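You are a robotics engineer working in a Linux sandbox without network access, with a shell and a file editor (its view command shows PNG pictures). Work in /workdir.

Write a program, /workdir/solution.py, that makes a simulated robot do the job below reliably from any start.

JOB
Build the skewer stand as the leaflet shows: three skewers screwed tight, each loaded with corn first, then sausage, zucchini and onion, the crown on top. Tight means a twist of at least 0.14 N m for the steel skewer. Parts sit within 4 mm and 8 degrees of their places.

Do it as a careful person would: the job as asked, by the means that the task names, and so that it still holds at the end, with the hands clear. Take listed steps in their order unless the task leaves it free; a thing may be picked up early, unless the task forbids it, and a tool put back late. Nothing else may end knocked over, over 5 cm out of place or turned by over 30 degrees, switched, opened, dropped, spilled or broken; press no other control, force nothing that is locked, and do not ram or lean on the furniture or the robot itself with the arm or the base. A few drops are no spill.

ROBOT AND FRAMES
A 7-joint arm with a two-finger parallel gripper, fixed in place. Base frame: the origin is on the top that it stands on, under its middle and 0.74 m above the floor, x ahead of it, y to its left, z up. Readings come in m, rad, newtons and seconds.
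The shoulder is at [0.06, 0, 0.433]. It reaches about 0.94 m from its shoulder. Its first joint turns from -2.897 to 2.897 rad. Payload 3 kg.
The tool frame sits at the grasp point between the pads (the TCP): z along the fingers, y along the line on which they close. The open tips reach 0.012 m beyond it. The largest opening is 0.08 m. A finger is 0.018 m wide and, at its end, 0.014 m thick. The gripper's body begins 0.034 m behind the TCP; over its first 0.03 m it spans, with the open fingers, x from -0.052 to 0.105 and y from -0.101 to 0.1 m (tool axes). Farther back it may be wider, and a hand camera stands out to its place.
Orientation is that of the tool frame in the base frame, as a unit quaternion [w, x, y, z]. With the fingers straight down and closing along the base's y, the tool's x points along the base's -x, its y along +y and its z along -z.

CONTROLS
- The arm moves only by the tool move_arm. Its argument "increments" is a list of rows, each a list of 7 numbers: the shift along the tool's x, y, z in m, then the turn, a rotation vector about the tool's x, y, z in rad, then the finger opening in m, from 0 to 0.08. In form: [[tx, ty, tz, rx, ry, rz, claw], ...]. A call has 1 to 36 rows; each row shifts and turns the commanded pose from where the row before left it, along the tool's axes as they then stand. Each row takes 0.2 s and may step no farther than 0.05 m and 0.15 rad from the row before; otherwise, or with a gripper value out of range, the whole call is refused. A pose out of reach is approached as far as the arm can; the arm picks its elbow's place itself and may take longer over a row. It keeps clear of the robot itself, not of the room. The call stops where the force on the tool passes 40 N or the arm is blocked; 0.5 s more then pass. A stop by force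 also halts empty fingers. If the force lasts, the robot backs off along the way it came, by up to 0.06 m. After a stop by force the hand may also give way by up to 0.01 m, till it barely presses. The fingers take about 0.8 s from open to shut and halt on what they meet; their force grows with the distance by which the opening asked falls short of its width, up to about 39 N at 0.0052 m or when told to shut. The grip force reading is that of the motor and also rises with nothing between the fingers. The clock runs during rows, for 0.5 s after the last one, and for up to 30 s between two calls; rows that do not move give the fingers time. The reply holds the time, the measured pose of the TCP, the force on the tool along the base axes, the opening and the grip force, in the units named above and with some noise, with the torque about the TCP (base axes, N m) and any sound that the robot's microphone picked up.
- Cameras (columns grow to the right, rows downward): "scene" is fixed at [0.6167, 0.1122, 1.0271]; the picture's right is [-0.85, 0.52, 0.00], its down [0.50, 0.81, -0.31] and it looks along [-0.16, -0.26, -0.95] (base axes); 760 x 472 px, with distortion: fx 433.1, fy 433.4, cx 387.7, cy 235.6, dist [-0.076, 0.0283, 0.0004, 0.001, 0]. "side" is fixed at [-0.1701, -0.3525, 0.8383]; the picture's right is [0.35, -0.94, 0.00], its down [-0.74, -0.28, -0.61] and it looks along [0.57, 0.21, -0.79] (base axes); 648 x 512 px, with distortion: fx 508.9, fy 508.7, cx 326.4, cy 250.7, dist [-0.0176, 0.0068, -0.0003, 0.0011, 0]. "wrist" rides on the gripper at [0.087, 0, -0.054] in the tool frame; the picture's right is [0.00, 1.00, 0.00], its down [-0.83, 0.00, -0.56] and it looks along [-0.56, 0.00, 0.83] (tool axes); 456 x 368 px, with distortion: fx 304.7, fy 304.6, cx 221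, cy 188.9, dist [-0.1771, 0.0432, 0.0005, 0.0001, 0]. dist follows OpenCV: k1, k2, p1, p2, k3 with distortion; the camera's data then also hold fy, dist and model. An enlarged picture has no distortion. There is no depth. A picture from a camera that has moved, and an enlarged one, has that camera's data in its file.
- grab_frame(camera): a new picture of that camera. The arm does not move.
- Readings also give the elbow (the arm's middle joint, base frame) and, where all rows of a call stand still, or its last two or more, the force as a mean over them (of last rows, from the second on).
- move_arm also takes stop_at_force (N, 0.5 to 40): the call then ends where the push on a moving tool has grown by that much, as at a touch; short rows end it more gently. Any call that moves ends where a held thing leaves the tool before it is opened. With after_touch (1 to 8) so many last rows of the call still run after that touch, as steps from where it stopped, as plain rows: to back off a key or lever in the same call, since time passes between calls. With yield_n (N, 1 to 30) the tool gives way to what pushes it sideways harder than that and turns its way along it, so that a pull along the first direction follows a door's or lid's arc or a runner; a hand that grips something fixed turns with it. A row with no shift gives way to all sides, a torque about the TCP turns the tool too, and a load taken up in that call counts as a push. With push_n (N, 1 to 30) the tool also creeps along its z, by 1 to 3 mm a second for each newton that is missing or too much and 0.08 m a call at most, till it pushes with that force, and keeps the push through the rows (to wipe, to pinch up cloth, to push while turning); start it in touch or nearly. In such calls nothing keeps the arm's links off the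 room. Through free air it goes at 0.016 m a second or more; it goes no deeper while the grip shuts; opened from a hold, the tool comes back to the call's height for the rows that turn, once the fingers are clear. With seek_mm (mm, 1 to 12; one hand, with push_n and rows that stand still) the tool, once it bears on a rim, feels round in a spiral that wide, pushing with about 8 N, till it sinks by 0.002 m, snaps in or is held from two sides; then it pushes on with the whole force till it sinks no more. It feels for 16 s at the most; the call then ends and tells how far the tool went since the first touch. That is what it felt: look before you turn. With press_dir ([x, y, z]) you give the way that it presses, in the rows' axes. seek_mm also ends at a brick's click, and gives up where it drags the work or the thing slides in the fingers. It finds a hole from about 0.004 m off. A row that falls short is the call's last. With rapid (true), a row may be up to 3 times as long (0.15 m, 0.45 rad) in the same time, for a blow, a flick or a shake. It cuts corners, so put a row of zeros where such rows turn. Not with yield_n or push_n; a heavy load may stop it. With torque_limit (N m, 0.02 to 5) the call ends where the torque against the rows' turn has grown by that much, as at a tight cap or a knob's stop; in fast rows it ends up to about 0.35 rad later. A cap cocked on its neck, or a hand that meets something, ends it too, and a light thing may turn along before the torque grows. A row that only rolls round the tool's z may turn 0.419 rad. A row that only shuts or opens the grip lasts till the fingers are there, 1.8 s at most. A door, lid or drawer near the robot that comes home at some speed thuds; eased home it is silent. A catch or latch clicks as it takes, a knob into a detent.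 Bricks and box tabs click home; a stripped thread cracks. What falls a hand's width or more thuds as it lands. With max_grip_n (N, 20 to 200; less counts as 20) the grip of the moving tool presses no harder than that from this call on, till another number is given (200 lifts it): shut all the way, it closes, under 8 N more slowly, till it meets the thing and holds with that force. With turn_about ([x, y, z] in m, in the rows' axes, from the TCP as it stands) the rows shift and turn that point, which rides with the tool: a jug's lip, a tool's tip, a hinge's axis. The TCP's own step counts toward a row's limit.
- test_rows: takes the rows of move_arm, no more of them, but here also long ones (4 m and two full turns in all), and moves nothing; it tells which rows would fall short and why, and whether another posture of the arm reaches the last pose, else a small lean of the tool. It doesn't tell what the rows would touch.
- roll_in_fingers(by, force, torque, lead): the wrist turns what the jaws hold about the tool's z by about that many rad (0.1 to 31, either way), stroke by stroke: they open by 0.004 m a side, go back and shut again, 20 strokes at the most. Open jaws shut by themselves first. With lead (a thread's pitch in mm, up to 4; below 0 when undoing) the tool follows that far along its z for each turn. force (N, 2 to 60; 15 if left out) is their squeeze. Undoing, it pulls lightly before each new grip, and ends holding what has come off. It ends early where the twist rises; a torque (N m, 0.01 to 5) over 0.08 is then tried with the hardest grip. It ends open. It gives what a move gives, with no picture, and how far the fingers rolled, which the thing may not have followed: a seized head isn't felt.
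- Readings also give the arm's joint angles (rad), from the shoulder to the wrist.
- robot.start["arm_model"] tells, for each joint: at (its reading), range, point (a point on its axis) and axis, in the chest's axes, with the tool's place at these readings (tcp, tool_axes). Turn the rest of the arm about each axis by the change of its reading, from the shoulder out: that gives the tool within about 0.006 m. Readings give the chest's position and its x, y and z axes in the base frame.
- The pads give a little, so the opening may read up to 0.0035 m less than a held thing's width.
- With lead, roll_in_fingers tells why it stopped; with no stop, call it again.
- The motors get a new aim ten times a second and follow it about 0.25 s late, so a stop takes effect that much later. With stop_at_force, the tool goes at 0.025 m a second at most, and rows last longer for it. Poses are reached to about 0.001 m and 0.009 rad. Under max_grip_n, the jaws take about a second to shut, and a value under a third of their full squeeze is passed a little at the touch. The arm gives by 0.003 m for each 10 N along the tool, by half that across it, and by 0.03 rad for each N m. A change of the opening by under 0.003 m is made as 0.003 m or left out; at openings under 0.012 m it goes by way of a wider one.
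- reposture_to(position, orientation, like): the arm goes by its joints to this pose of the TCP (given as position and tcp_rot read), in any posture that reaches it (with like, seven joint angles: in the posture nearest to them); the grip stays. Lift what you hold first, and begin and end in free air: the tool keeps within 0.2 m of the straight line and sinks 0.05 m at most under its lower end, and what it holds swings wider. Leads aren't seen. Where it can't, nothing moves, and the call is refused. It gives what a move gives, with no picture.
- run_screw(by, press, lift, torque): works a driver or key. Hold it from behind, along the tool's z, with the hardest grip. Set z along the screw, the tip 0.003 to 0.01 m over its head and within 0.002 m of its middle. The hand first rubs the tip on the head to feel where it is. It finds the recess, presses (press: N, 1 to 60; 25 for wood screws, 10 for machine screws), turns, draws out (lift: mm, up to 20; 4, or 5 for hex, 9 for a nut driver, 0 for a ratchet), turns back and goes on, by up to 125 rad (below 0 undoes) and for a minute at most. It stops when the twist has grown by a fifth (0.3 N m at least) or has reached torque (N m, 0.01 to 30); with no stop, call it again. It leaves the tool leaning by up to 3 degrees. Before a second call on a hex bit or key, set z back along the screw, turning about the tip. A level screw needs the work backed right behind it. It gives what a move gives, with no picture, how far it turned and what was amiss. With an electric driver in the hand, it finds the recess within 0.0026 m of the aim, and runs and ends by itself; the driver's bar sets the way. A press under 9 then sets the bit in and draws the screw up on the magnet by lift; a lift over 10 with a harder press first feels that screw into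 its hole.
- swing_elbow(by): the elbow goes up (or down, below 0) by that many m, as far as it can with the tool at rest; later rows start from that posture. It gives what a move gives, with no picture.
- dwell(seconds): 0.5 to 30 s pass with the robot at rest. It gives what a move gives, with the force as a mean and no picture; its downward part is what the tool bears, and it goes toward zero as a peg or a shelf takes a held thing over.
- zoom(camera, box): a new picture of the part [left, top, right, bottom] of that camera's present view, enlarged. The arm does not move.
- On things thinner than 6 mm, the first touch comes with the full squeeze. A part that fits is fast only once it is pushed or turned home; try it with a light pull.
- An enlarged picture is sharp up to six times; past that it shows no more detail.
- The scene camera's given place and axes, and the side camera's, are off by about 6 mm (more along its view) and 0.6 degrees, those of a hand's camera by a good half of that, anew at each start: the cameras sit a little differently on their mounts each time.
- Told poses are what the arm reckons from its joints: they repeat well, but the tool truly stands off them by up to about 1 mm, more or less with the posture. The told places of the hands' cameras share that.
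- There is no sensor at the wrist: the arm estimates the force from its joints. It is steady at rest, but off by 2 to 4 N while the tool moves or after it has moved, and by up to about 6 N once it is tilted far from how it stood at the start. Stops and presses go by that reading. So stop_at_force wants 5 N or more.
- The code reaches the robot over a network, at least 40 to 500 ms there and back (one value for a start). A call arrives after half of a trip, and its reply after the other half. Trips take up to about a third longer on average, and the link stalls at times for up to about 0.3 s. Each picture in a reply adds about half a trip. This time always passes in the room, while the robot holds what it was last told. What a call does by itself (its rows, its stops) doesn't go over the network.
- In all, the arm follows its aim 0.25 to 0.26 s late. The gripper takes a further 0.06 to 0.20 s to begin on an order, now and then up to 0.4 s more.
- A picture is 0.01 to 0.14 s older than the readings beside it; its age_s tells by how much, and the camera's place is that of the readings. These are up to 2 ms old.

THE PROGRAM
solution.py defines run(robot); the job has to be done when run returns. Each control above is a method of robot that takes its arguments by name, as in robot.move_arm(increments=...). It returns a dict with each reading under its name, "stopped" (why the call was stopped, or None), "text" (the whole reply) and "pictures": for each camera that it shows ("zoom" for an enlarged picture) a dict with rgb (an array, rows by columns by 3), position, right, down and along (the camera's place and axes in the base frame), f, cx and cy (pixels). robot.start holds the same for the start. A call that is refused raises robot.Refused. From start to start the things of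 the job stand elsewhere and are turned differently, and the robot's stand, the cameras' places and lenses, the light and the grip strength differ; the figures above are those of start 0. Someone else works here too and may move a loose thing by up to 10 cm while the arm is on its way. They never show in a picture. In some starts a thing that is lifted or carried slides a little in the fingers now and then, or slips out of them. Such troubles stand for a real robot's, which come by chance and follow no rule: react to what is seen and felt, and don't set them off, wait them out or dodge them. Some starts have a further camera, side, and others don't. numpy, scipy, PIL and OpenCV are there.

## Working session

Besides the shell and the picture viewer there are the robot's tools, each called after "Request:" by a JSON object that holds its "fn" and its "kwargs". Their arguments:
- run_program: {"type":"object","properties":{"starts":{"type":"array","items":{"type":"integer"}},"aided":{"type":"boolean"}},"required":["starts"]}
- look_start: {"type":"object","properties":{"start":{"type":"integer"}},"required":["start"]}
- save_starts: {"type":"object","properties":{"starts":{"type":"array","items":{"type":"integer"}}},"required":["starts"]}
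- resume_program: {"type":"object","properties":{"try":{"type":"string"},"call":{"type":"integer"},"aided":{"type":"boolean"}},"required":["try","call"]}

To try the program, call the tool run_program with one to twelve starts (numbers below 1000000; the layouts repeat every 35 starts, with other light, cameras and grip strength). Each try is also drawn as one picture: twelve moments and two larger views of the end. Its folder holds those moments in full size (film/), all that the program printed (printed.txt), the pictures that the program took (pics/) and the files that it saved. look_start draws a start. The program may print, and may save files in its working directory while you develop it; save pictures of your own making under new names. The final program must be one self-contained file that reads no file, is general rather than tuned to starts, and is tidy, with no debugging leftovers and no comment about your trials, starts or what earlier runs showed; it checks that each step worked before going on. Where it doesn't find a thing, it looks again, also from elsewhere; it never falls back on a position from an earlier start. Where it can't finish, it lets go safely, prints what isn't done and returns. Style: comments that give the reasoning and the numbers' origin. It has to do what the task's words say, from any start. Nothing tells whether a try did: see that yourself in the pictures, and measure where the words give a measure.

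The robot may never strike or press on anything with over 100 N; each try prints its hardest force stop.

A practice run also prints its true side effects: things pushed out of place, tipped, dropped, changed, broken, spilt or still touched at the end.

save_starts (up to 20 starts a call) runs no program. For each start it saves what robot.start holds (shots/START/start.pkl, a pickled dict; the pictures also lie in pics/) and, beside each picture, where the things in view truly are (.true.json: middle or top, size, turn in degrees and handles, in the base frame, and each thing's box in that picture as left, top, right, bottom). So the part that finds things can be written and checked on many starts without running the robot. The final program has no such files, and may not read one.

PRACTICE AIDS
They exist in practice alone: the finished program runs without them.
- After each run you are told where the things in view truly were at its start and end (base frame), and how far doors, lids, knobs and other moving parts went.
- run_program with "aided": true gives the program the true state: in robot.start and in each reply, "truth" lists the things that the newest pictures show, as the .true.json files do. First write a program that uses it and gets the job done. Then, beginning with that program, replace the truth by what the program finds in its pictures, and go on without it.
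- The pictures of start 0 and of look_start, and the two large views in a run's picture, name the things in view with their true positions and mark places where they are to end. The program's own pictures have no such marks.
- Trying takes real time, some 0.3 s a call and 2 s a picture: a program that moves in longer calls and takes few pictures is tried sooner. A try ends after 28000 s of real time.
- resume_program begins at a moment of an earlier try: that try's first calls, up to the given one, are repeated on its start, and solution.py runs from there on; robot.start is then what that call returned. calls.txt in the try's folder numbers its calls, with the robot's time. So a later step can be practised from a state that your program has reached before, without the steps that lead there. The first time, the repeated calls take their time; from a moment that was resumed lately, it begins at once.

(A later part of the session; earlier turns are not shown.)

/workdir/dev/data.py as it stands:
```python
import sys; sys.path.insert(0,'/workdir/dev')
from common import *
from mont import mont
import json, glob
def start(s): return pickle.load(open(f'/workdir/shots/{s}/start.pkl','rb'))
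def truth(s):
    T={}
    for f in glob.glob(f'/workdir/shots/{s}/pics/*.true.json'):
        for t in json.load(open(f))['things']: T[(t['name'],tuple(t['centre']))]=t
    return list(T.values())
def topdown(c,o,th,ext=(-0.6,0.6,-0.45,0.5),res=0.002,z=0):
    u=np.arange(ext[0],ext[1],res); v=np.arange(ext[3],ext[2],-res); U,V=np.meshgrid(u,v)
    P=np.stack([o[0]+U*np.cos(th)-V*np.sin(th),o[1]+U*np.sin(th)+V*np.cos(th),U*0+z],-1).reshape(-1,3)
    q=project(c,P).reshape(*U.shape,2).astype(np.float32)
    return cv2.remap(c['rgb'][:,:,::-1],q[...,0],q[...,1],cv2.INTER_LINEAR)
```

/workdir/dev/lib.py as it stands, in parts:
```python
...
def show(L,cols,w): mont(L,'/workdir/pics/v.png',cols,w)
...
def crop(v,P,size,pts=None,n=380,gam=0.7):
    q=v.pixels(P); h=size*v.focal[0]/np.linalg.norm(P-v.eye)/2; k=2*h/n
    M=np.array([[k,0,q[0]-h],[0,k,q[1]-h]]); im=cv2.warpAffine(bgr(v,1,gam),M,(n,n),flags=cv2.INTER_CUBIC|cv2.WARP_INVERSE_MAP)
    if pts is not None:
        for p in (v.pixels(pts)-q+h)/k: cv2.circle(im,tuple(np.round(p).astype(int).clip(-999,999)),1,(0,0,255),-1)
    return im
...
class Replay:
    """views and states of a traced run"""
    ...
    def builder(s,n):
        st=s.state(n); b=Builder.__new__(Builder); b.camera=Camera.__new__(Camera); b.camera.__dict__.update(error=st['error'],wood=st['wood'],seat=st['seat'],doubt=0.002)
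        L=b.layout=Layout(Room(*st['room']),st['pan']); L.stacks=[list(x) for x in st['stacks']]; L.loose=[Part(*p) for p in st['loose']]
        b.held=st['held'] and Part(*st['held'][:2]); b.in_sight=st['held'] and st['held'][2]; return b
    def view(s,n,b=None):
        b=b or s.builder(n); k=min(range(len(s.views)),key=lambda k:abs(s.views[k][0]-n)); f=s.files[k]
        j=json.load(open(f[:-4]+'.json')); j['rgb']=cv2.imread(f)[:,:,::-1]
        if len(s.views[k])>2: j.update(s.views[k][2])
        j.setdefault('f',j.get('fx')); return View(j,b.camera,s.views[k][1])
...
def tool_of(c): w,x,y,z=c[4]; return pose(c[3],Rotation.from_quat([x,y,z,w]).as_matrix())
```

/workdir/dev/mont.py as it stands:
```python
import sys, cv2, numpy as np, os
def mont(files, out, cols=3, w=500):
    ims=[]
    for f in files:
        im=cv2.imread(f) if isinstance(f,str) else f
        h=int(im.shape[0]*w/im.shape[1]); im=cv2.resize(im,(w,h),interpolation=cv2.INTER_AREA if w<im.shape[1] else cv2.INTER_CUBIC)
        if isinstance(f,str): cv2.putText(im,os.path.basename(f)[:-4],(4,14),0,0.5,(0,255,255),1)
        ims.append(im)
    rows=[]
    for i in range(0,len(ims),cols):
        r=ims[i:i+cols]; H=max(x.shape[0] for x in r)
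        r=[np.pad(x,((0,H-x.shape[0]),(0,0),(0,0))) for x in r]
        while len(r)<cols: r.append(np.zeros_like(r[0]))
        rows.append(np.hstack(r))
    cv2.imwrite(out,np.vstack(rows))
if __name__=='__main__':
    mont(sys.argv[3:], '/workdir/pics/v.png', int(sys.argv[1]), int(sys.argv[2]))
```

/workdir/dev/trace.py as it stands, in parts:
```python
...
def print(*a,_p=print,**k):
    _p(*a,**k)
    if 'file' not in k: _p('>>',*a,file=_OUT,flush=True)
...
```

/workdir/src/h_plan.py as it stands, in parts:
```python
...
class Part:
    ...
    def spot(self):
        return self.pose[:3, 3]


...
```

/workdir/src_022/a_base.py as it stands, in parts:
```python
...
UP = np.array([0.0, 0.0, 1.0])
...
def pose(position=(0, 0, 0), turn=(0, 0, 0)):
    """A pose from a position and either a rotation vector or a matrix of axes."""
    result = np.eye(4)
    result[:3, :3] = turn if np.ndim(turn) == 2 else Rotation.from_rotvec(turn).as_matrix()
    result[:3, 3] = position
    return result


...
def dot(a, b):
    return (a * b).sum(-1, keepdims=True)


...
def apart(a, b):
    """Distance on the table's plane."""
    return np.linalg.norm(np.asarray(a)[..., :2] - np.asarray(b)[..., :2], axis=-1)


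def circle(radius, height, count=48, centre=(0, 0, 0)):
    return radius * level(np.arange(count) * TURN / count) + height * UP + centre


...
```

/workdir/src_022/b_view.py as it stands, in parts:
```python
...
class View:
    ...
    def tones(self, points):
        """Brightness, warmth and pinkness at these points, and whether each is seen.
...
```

View /workdir/runs/023_start14/film.png

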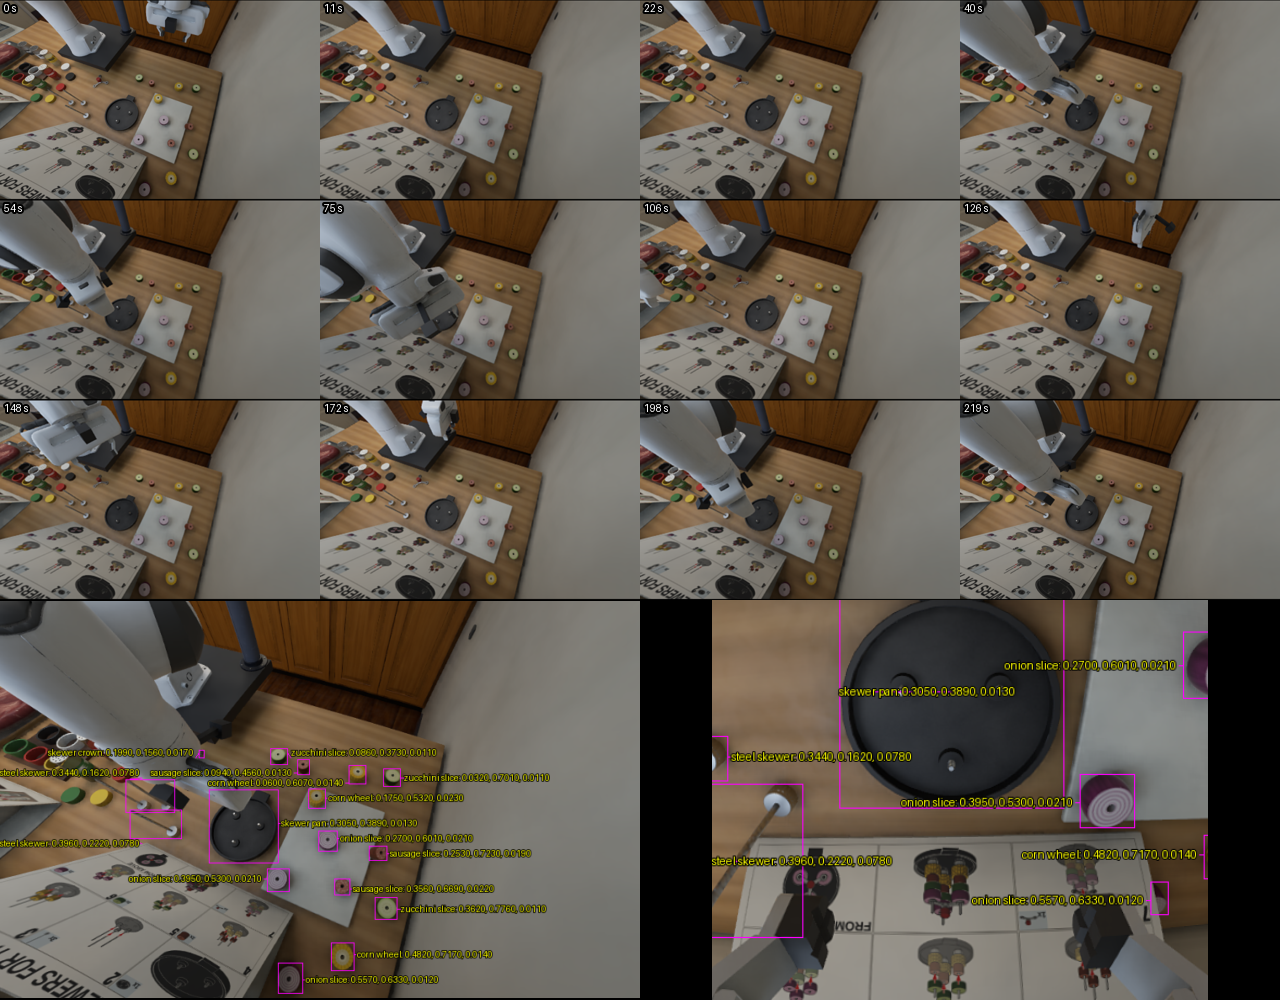

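```bash
cd /workdir/dev; cat > t43.py <<'EOF'
from lib import *
R=Replay('023_start14'); b=R.builder(88); b.camera.doubt=0.005
ims=[]
for n,*_ in R.views:
    v=R.view(n,b); out=[]
    for kind,p in (('sausage',(0.2526,0.721,0)),('skewer',(0.1548,0.4982,0)),('zucchini',(0.1746,0.5299,0)),('corn',(0.1746,0.5299,0)),('onion',(0.5542,0.6329,0))):
        f=spot(v,kind,np.array(p),0.05,least=0.05); f=[o for o in f if apart(o.pose[:3,3],p)<0.02]
        seen=v.tones(circle(0.02,0.02,8,p)).seen.all()
        out.append('%s %s d%.2f'%(kind[:4],'%.2f'%f[0].score if f else ('0   ' if seen else '-   '),np.linalg.norm(v.eye-p)))
        if seen and kind=='sausage': ims.append(crop(v,np.array(p)+0.02*UP,0.12,n=250))
    print(n,' | '.join(out))
show(ims[:12],6,250)
EOF
python3 t43.py
```

```text
4 saus 0.09 d0.73 | skew 0.43 d0.61 | zucc 0.54 d0.62 | corn 0.96 d0.62 | onio -    d0.82
7 saus -    d0.73 | skew 0.44 d0.61 | zucc 0.56 d0.63 | corn 0.75 d0.63 | onio 0    d0.76
10 saus -    d0.81 | skew 0.45 d0.68 | zucc 0.34 d0.69 | corn 0.83 d0.69 | onio -    d0.78
13 saus -    d0.92 | skew -    d0.77 | zucc -    d0.79 | corn -    d0.79 | onio -    d0.87
16 saus -    d1.03 | skew -    d0.86 | zucc -    d0.89 | corn -    d0.89 | onio -    d0.99
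19 saus -    d1.12 | skew -    d0.93 | zucc -    d0.96 | corn -    d0.96 | onio -    d1.10
22 saus -    d1.17 | skew -    d0.97 | zucc -    d1.00 | corn -    d1.00 | onio -    d1.18
25 saus -    d0.43 | skew -    d0.30 | zucc -    d0.31 | corn -    d0.31 | onio -    d0.49
29 saus -    d0.49 | skew 0.50 d0.35 | zucc 0.65 d0.37 | corn 1.00 d0.37 | onio -    d0.50
33 saus -    d0.48 | skew 0.51 d0.38 | zucc 0.50 d0.39 | corn 1.00 d0.39 | onio -    d0.43
37 saus -    d0.40 | skew 0.45 d0.35 | zucc -    d0.34 | corn -    d0.34 | onio -    d0.37
40 saus 0.90 d0.40 | skew -    d0.42 | zucc -    d0.40 | corn -    d0.40 | onio 0.91 d0.37
42 saus 0.99 d0.35 | skew 0    d0.36 | zucc 0.93 d0.35 | corn 0.47 d0.35 | onio -    d0.47
44 saus -    d0.51 | skew 0.55 d0.37 | zucc -    d0.38 | corn -    d0.38 | onio -    d0.56
47 saus -    d0.43 | skew -    d0.40 | zucc -    d0.39 | corn -    d0.39 | onio -    d0.65
49 saus -    d0.74 | skew -    d0.62 | zucc -    d0.63 | corn -    d0.63 | onio -    d0.62
51 saus -    d0.55 | skew -    d0.39 | zucc -    d0.41 | corn -    d0.41 | onio -    d0.70
53 saus -    d0.66 | skew -    d0.50 | zucc -    d0.52 | corn -    d0.52 | onio -    d0.64
56 saus -    d0.49 | skew 0    d0.44 | zucc 0.86 d0.45 | corn 0.44 d0.45 | onio -    d0.75
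58 saus 0    d0.42 | skew -    d0.35 | zucc -    d0.35 | corn -    d0.35 | onio 0    d0.42
60 saus 0    d0.37 | skew -    d0.30 | zucc 0.89 d0.30 | corn 1.00 d0.30 | onio -    d0.49
62 saus -    d0.50 | skew 0.58 d0.42 | zucc 0.76 d0.42 | corn 1.00 d0.42 | onio -    d0.54
64 saus -    d0.44 | skew -    d0.33 | zucc 0.42 d0.34 | corn 0.27 d0.34 | onio -    d0.63
66 saus -    d0.64 | skew -    d0.52 | zucc -    d0.53 | corn -    d0.53 | onio -    d0.55
68 saus -    d0.61 | skew 0.38 d0.42 | zucc -    d0.44 | corn -    d0.44 | onio -    d0.73
70 saus -    d0.79 | skew -    d0.63 | zucc -    d0.64 | corn -    d0.64 | onio -    d0.71
72 saus -    d0.49 | skew 0    d0.44 | zucc 0.96 d0.44 | corn 0.25 d0.44 | onio -    d0.75
75 saus -    d0.34 | skew -    d0.28 | zucc -    d0.27 | corn -    d0.27 | onio -    d0.30
79 saus -    d0.43 | skew 0.50 d0.32 | zucc 0    d0.32 | corn 0    d0.32 | onio -    d0.37
83 saus -    d0.44 | skew -    d0.28 | zucc -    d0.30 | corn -    d0.30 | onio -    d0.45
87 saus -    d0.37 | skew -    d0.20 | zucc -    d0.21 | corn -    d0.21 | onio -    d0.43
```

View /workdir/pics/v.png

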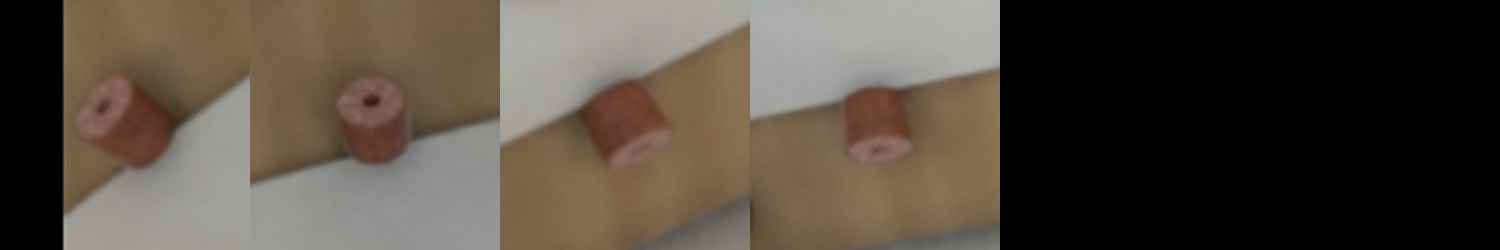

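```bash
cd /workdir/dev; cat > t44.py <<'EOF'
from lib import *
for s in (0,3,4,7,8,10):
    R=Replay(f'022_start{s}'); C=R.calls
    for i,c in enumerate(C):
        if c[2]=='dwell' and C[i-1][2]!='dwell' and C[i-1][8]<0.03:
            seq=C[i-4:i+8]; z=tool_of(c)[:3,2]
            print(s,'Mz',' '.join('%5.2f'%k[7][2] for k in seq),' | Mtool',' '.join('%5.2f'%(-np.dot(k[7],tool_of(k)[:3,2])) for k in seq),'F',c[6])
EOF
python3 t44.py; cat e9.py | head -40; grep -l "lead\|torque" e*.py
```

```text
0 Mz  0.11  0.01 -0.10  0.17  0.17  0.14  0.13  0.00  0.09  0.06  0.07  0.07  | Mtool  0.06  0.07  0.01  0.37  0.37  0.34  0.32  0.04  0.13  0.09  0.09  0.10 F [1.2, -1.7, -0.2]
0 Mz  0.09 -0.08  0.10  0.09  0.05  0.00 -0.14 -0.04 -0.11 -0.11 -0.11 -0.11  | Mtool -0.04 -0.26 -0.13 -0.23 -0.38 -0.26 -0.52 -0.11 -0.18 -0.19 -0.19 -0.18 F [-1.3, 2.2, 0.8]
0 Mz  0.01  0.01 -0.05 -0.03 -0.07 -0.16 -0.22 -0.18 -0.20 -0.20 -0.21 -0.21  | Mtool  0.07 -0.01 -0.17 -0.25 -0.29 -0.14 -0.29 -0.05 -0.15 -0.13 -0.14 -0.14 F [-0.8, 0.8, 0.6]
3 Mz  0.30  0.25  0.16  0.25  0.23  0.24  0.29  0.14  0.14  0.16  0.15  0.14  | Mtool  0.13  0.13  0.04  0.30  0.27  0.29  0.37 -0.04  0.04  0.05  0.05  0.04 F [0.9, 1.0, 0.6]
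3 Mz -0.08 -0.08  0.09  0.23  0.21  0.21  0.19  0.02 -0.04 -0.04 -0.04 -0.04  | Mtool  0.10  0.05  0.09  0.13  0.10  0.07  0.05  0.05  0.06  0.06  0.05  0.06 F [1.3, 0.0, 0.5]
3 Mz  0.18  0.14  0.18  0.41  0.34  0.40  0.24  0.26  0.18  0.19  0.19  0.18  | Mtool  0.04 -0.09 -0.11 -0.18 -0.24 -0.19 -0.18 -0.06 -0.07 -0.07 -0.07 -0.08 F [-0.2, 3.9, 2.5]
4 Mz  0.10  0.18  0.28  0.32  0.29  0.26  0.32  0.11  0.04  0.04  0.04  0.05  | Mtool  0.05  0.21  0.53  0.62  0.59  0.54  0.63  0.07  0.02  0.01  0.01  0.01 F [1.4, 3.4, 0.4]
4 Mz  0.20  0.01 -0.02  0.23  0.24  0.19  0.23  0.19  0.13  0.03  0.01  0.02  | Mtool  0.06  0.02 -0.01  0.36  0.40  0.32  0.34  0.06  0.01 -0.03 -0.04 -0.03 F [-0.9, -0.2, 0.8]
4 Mz  0.03  0.01  0.02  0.31  0.25  0.24  0.18  0.13  0.22  0.21  0.21  0.22  | Mtool -0.10 -0.19 -0.10 -0.12 -0.14 -0.18 -0.22  0.06  0.07  0.06  0.06  0.07 F [0.1, 2.8, 1.9]
7 Mz -0.10 -0.03  0.02  0.09  0.04  0.07 -0.01 -0.14 -0.10 -0.12 -0.12 -0.12  | Mtool -0.11  0.00  0.19  0.26  0.21  0.26  0.17 -0.12 -0.14 -0.15 -0.14 -0.15 F [0.0, -2.2, -1.4]
7 Mz -0.09 -0.08 -0.13  0.02  0.00  0.03  0.01 -0.11  0.00  0.00  0.01  0.00  | Mtool -0.10 -0.01 -0.05  0.13  0.12  0.17  0.15 -0.12 -0.03 -0.04 -0.03 -0.03 F [0.5, -3.9, 0.3]
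7 Mz -0.01  0.01  0.12  0.11  0.11  0.09  0.06 -0.03 -0.06 -0.06 -0.05 -0.06  | Mtool  0.03 -0.02 -0.03  0.01 -0.01 -0.02 -0.04  0.01 -0.01 -0.00  0.01 -0.01 F [1.9, -4.1, 1.0]
8 Mz  0.12  0.11 -0.06  0.33  0.28  0.32  0.32  0.15  0.06  0.06  0.08  0.06  | Mtool  0.04  0.08 -0.14  0.27  0.21  0.26  0.28 -0.06 -0.08 -0.08 -0.07 -0.10 F [-0.4, 1.6, -3.2]
8 Mz  0.05  0.15  0.26  0.16  0.11  0.24  0.21  0.11 -0.02  0.02  0.01  0.01  | Mtool -0.05  0.02  0.18  0.24  0.18  0.21  0.16 -0.01 -0.14 -0.10 -0.10 -0.12 F [-1.2, 0.2, -0.2]
8 Mz  0.02  0.02  0.05  0.05  0.08 -0.09 -0.04 -0.11  0.05  0.05  0.04  0.03  | Mtool -0.04  0.01 -0.07 -0.11 -0.09 -0.20 -0.20 -0.11 -0.06 -0.06 -0.07 -0.09 F [-1.7, 1.3, 1.3]
10 Mz -0.16 -0.13 -0.14 -0.10 -0.13 -0.11 -0.12 -0.15 -0.13 -0.12 -0.11 -0.12  | Mtool -0.05 -0.04 -0.08  0.04  0.01  0.04  0.03 -0.11 -0.20 -0.19 -0.19 -0.20 F [3.4, -2.1, -1.3]
10 Mz  0.05  0.08 -0.02  0.27  0.26  0.21  0.22  0.07  0.13  0.12  0.12  0.12  | Mtool -0.04  0.02 -0.05  0.22  0.23  0.18  0.19 -0.01  0.03  0.02  0.02  0.02 F [3.7, -2.8, -1.5]
10 Mz -0.21 -0.27 -0.28  0.09  0.04 -0.08 -0.03 -0.08 -0.23 -0.22 -0.22 -0.21  | Mtool -0.04 -0.10 -0.25 -0.01 -0.11 -0.12 -0.04  0.03 -0.01 -0.01 -0.01 -0.01 F [-1.3, -1.0, -1.4]
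def run(robot):
    a = Arm(robot); a.claw = 0.04
    st = np.array([0.1768, -0.353])
    def rep(tag, name, at):
        l = a.last
        print(tag, l['time'], l['position'], 'F', l['wrist_force'], l['opening'], l['grip_force'], tr(a, name, np.array(at)), (l['stopped'] or '')[:60], l['text'].split('\n')[12:])
    a.go(a.p + [0, 0, 0.19])
    Q = down(-np.pi/2)
    a.go([0.25, -0.3, 0.25], down(0)); a.go([0.25, -0.3, 0.25], Q)
    for name, P, w in (('corn wheel', [0.282, -0.208, 0.014], 0.0), ('sausage slice', [0.362, -0.224, 0.022], 0.0), ('zucchini slice', [0.461, -0.432, 0.02], 0.0), ('onion slice', [0.475, -0.304, 0.021], 0.0)):
        a.go([P[0], P[1], 0.23], Q, claw=0.065)
        a.go([P[0], P[1], P[2] + 0.004], Q); robot.grab_frame(camera='wrist')
        a.go(a.p, claw=w, still=1, max_grip_n=20); rep('shut', name, P)
        a.go([P[0], P[1], 0.23], Q); rep('up', name, P)
        a.go([*st, 0.2], Q); rep('over', name, st)
        robot.grab_frame(camera='wrist')
        a.go([*st, 0.143], Q, step=0.01, stop_at_force=6); rep('on', name, st)
        robot.grab_frame(camera='wrist')
        a.go(a.p, claw=0.06, still=3); rep('open', name, st)
        robot.grab_frame(camera='wrist')
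        a.go([*st, 0.23], Q); rep('off', name, st)
e16.py
e3.py
e4.py
e5.py
e6.py
e8.py
```

```bash
cd /workdir; ls runs | awk -F_ '{print $1}' | uniq -c | tr '\n' ' '; cat dev/e8.py | head -50; for r in 009 010 011; do for d in runs/${r}_*; do echo == $d; head -70 $d/printed.txt | cut -c1-170; done; done | head -120
```

```text
      1 003       1 004       1 005       1 006       1 007       1 008       1 009       1 010       1 011       1 012       4 013      12 014       1 015       5 016       1 017       1 018       1 019       4 020       1 021       8 022       4 023       1 024       1 025       1 026 def run(robot):
    a = Arm(robot); a.claw = 0.0
    st = np.array([0.1768, -0.353])
    def rep(tag):
        l = a.last
        print(tag, l['time'], l['position'], 'F', l['wrist_force'], 'T', l['wrist_torque'], l['opening'], l['grip_force'], tr(a, 'steel skewer', st), tr(a, 'skewer pan', st), (l['stopped'] or '')[:60], [x for x in l['text'].split('\n') if 'sound' in x])
    a.go(a.p, claw=0.04, still=1)
    a.go([*st, 0.21]); 
    c = np.array([0.003, 0, 0.009])
    for yaw in (60, 90, 120, -170):
        Q = slanted(np.radians(yaw))
        r = robot.test_rows(increments=a.rows([(np.array([*st, 0.2]) - Q @ c, Q, 0.04), (np.array([*st, 0.025]) - Q @ c, Q, 0.04)], 0.1, 0.3)); print(yaw, r['text'])
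    Q = slanted(np.radians(75))
    a.go(np.array([*st, 0.21]) - Q @ c, Q); rep('above'); print(a.last['joint angles'])
    robot.grab_frame(camera='wrist')
    for h in (0.1, 0.05, 0.025):
        a.go(np.array([*st, h]) - Q @ c, Q, step=0.015, stop_at_force=8); rep('down'); print(a.last['joint angles'])
        robot.grab_frame(camera='wrist')
    robot.zoom(camera='side', box=[230, 180, 430, 380])
    for i in range(5):
        t0 = a.last['wrist_torque'][2]
        a.go(a.p, claw=0.0, still=2); rep('shut')
        ax = -a.R.T @ np.array([0, 0, 1.0])
        a.last = robot.move_arm(increments=[[0, 0, 0, *map(float, ax * 0.02), 0.0]] * 4, turn_about=list(c)); rep('turned')
        for k in range(2):
            a.last = robot.dwell(seconds=0.5); rep('  dwell')
        a.last = robot.move_arm(increments=[[0, 0, 0, 0, 0, 0, 0.04]] * 2); a.claw = 0.04; rep('opened')
    robot.grab_frame(camera='wrist')
== runs/009_start2
Traceback (most recent call last):
  File "solution.py", line 80, in run
    shot(); shot(0.2, (0.025, 0, -0.05))
    ~~~~^^
  File "solution.py", line 70, in shot
    z = robot.zoom(camera='scene', box=[int(u-h), int(w-h), int(u+h), int(w+h)])['pictures']['zoom']
        ~~~~~~~~~~^^^^^^^^^^^^^^^^^^^^^^^^^^^^^^^^^^^^^^^^^^^^^^^^^^^^^^^^^^^^^^
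Refused: -60 is not a number from 0 to 472
== runs/010_start2
 t 2.0 p [0.3995, 0.2407, 0.1996] q [-0.058, -0.195, 0.938, 0.282] F [1.9, 1.1, 1.0] T [-0.03, 0.02, 0.17] o 0.04 g 0.0 stop None
 t 2.0 p [0.3995, 0.2407, 0.1996] q [-0.058, -0.195, 0.938, 0.282] F [1.9, 1.1, 1.0] T [-0.03, 0.02, 0.17] o 0.04 g 0.0 stop None
 t 5.6 p [0.3998, 0.2398, 0.201] q [-0.238, 0.525, 0.803, 0.153] F [1.5, 0.0, -0.2] T [0.02, 0.03, 0.03] o 0.04 g 0.0 stop None
 t 5.6 p [0.3998, 0.2398, 0.201] q [-0.238, 0.525, 0.803, 0.153] F [1.5, 0.0, -0.2] T [0.02, 0.03, 0.03] o 0.04 g 0.0 stop None
 t 10.0 p [0.3996, 0.2407, 0.2003] q [-0.283, 0.934, 0.208, -0.057] F [-0.1, 0.3, -0.2] T [0.04, -0.11, -0.12] o 0.04 g 0.1 stop None
 t 10.0 p [0.3996, 0.2407, 0.2003] q [-0.283, 0.934, 0.208, -0.057] F [-0.1, 0.3, -0.2] T [0.04, -0.11, -0.12] o 0.04 g 0.1 stop None
 t 11.3 p [0.3995, 0.2405, 0.2001] q [-0.281, 0.937, 0.2, -0.055] F [0.4, -0.4, -0.3] T [0.23, -0.11, -0.12] o 0.04 g 0.1 stop None
 t 11.3 p [0.3995, 0.2405, 0.2001] q [-0.281, 0.937, 0.2, -0.055] F [0.4, -0.4, -0.3] T [0.23, -0.11, -0.12] o 0.04 g 0.1 stop None
 t 18.3 p [0.4004, 0.269, 0.2807] q [0.674, -0.322, -0.494, -0.444] F [-0.5, 0.8, -1.5] T [0.16, 0.11, -0.28] o 0.04 g 0.1 stop None
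== runs/011_start1
60 every row is in reach
90 every row is in reach
120 every row is in reach
-170 would fall short: row 9, 10, 11, 12 (row 9: joint 7 at its end (1 is at the shoulder); short by 0.0 m and 0.07 rad; another posture of the arm reaches the last pose)
above 72.3 [0.1803, -0.3468, 0.2164] F [-1.3, 1.0, -0.5] T [-0.08, -0.12, 0.01] 0.0396 0.0 ([0.177, -0.353, 0.092], -179.0, 0) ([0.213, -0.361, 0.013], -178.0, 0)  []
[-1.042, -0.051, -0.208, 2.815, -1.71, 0.393, -0.955]
down 77.6 [0.1785, -0.345, 0.1059] F [-1.4, 1.5, 0.9] T [-0.18, -0.23, 0.1] 0.0396 0.1 ([0.177, -0.353, 0.092], -179.0, 0) ([0.213, -0.361, 0.013], -178.0, 0)  []
[-1.037, 0.382, -0.148, 2.623, -2.136, 0.433, -0.394]
down 80.4 [0.18, -0.3455, 0.056] F [-1.5, 1.2, 0.9] T [-0.06, -0.17, 0.13] 0.0396 0.1 ([0.177, -0.353, 0.092], -179.0, 0) ([0.213, -0.361, 0.013], -178.0, 0)  []
[-1.054, 0.562, -0.099, 2.529, -2.243, 0.492, -0.239]
down 82.3 [0.1792, -0.3471, 0.0315] F [-0.3, 1.3, 0.9] T [-0.07, -0.2, 0.16] 0.0396 0.0 ([0.177, -0.353, 0.092], -179.0, 0) ([0.213, -0.361, 0.013], -178.0, 0)  []
[-1.065, 0.648, -0.082, 2.48, -2.283, 0.518, -0.185]
shut 84.2 [0.1789, -0.347, 0.0313] F [-2.1, 1.9, 1.0] T [-0.15, -0.36, 0.07] 0.0277 37.8 ([0.177, -0.353, 0.092], -179.0, 0) ([0.213, -0.361, 0.013], -178.0, 0)  []
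turned 85.7 [0.1793, -0.3472, 0.0313] F [-3.1, 1.3, 1.4] T [0.01, -0.58, 0.28] 0.0277 38.4 ([0.177, -0.353, 0.092], 177.0, 0) ([0.213, -0.361, 0.013], -178.0, 0)  []
  dwell 86.8 [0.1793, -0.3472, 0.0313] F [-1.9, 0.8, 1.0] T [-0.02, -0.55, 0.24] 0.0277 37.7 ([0.177, -0.353, 0.092], 177.0, 0) ([0.213, -0.361, 0.013], -178.0, 0)  []
  dwell 88.0 [0.1793, -0.3472, 0.0313] F [-3.2, 1.7, 1.6] T [0.01, -0.52, 0.21] 0.0277 38.1 ([0.177, -0.353, 0.092], 177.0, 0) ([0.213, -0.361, 0.013], -178.0, 0)  []
opened 89.2 [0.1797, -0.3475, 0.0311] F [-1.4, 0.4, 1.6] T [0.07, -0.28, 0.15] 0.0397 0.0 ([0.177, -0.353, 0.092], 177.0, 0) ([0.213, -0.361, 0.013], -178.0, 0)  []
shut 90.8 [0.1793, -0.3474, 0.0312] F [-3.7, 1.0, 1.4] T [-0.01, -0.4, 0.1] 0.0277 38.5 ([0.177, -0.353, 0.092], 177.0, 0) ([0.213, -0.361, 0.013], -178.0, 0)  []
turned 92.2 [0.1796, -0.3476, 0.0313] F [-4.0, 1.6, 0.1] T [-0.08, -0.65, 0.36] 0.0276 37.8 ([0.177, -0.353, 0.092], 173.0, 0) ([0.213, -0.361, 0.013], -178.0, 0)  []
  dwell 93.3 [0.1796, -0.3476, 0.0313] F [-5.2, 2.8, 0.6] T [-0.06, -0.73, 0.37] 0.0276 37.9 ([0.177, -0.353, 0.092], 173.0, 0) ([0.213, -0.361, 0.013], -178.0, 0)  []
  dwell 94.5 [0.1796, -0.3476, 0.0313] F [-4.4, 2.2, 0.1] T [-0.15, -0.87, 0.4] 0.0276 38.4 ([0.177, -0.353, 0.092], 173.0, 0) ([0.213, -0.361, 0.013], -178.0, 0)  []
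opened 95.7 [0.1797, -0.3477, 0.0312] F [-1.9, 2.1, 0.3] T [-0.06, -0.3, 0.19] 0.0396 0.0 ([0.177, -0.353, 0.092], 173.0, 0) ([0.213, -0.361, 0.013], -178.0, 0)  []
shut 97.1 [0.1797, -0.3476, 0.0313] F [-2.4, 2.4, 0.5] T [-0.12, -0.45, 0.18] 0.0277 38.1 ([0.177, -0.353, 0.092], 173.0, 0) ([0.213, -0.361, 0.013], -178.0, 0)  []
turned 98.6 [0.1801, -0.3479, 0.0313] F [-3.8, 2.9, 0.6] T [-0.08, -0.53, 0.43] 0.0276 37.9 ([0.177, -0.353, 0.092], 169.0, 0) ([0.213, -0.361, 0.013], -178.0, 0)  []
  dwell 99.7 [0.1801, -0.3479, 0.0313] F [-3.7, 3.2, 0.8] T [-0.08, -0.48, 0.34] 0.0276 38.0 ([0.177, -0.353, 0.092], 169.0, 0) ([0.213, -0.361, 0.013], -178.0, 0)  []
  dwell 100.8 [0.1801, -0.3479, 0.0313] F [-3.4, 3.0, 0.5] T [-0.09, -0.48, 0.3] 0.0276 37.5 ([0.177, -0.353, 0.092], 169.0, 0) ([0.213, -0.361, 0.013], -178.0, 0)  []
opened 102.0 [0.1802, -0.3479, 0.0312] F [-1.5, 2.2, 1.2] T [-0.01, -0.3, 0.21] 0.0396 0.1 ([0.177, -0.353, 0.092], 169.0, 0) ([0.213, -0.361, 0.013], -178.0, 0)  []
shut 103.5 [0.1801, -0.3479, 0.0313] F [-1.8, 2.1, 1.3] T [-0.06, -0.41, 0.09] 0.0277 38.0 ([0.177, -0.353, 0.092], 169.0, 0) ([0.213, -0.361, 0.013], -178.0, 0)  []
turned 104.9 [0.1805, -0.3481, 0.0312] F [-2.5, 1.1, 1.7] T [0.14, -0.36, 0.32] 0.0276 38.3 ([0.177, -0.353, 0.092], 165.0, 0) ([0.213, -0.361, 0.013], -178.0, 0)  []
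  dwell 106.0 [0.1805, -0.3481, 0.0312] F [-2.6, 1.7, 2.0] T [0.14, -0.3, 0.26] 0.0276 37.9 ([0.177, -0.353, 0.092], 165.0, 0) ([0.213, -0.361, 0.013], -178.0, 0)  []
  dwell 107.1 [0.1805, -0.3481, 0.0312] F [-2.7, 1.9, 2.0] T [0.13, -0.29, 0.23] 0.0276 37.9 ([0.177, -0.353, 0.092], 164.0, 0) ([0.213, -0.361, 0.013], -178.0, 0)  []
opened 108.4 [0.1806, -0.3481, 0.0311] F [-0.3, 0.7, 1.5] T [0.13, -0.09, 0.15] 0.0396 0.0 ([0.177, -0.353, 0.092], 164.0, 0) ([0.213, -0.361, 0.013], -178.0, 0)  []
shut 109.8 [0.1805, -0.348, 0.0311] F [-0.9, 1.0, 1.7] T [0.04, -0.21, 0.12] 0.0277 37.5 ([0.177, -0.353, 0.092], 164.0, 0) ([0.213, -0.361, 0.013], -178.0, 0)  []
turned 111.3 [0.181, -0.3481, 0.0313] F [-1.5, 2.3, 0.1] T [-0.09, -0.41, 0.36] 0.0276 37.7 ([0.177, -0.353, 0.092], 164.0, 0) ([0.213, -0.361, 0.013], -178.0, 0)  []
  dwell 112.4 [0.181, -0.3481, 0.0313] F [-1.2, 2.0, 0.1] T [-0.13, -0.39, 0.27] 0.0276 37.7 ([0.177, -0.353, 0.092], 164.0, 0) ([0.213, -0.361, 0.013], -178.0, 0)  []
  dwell 113.5 [0.1813, -0.348, 0.0314] F [-2.0, 3.4, 0.6] T [-0.08, -0.36, 0.27] 0.0276 38.0 ([0.177, -0.353, 0.092], 164.0, 0) ([0.213, -0.361, 0.013], -178.0, 0)  []
opened 114.8 [0.1815, -0.3481, 0.0313] F [-0.3, 0.6, 0.6] T [0.05, -0.11, 0.03] 0.0396 0.1 ([0.177, -0.353, 0.092], 164.0, 0) ([0.213, -0.361, 0.013], -178.0, 0)  []
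```

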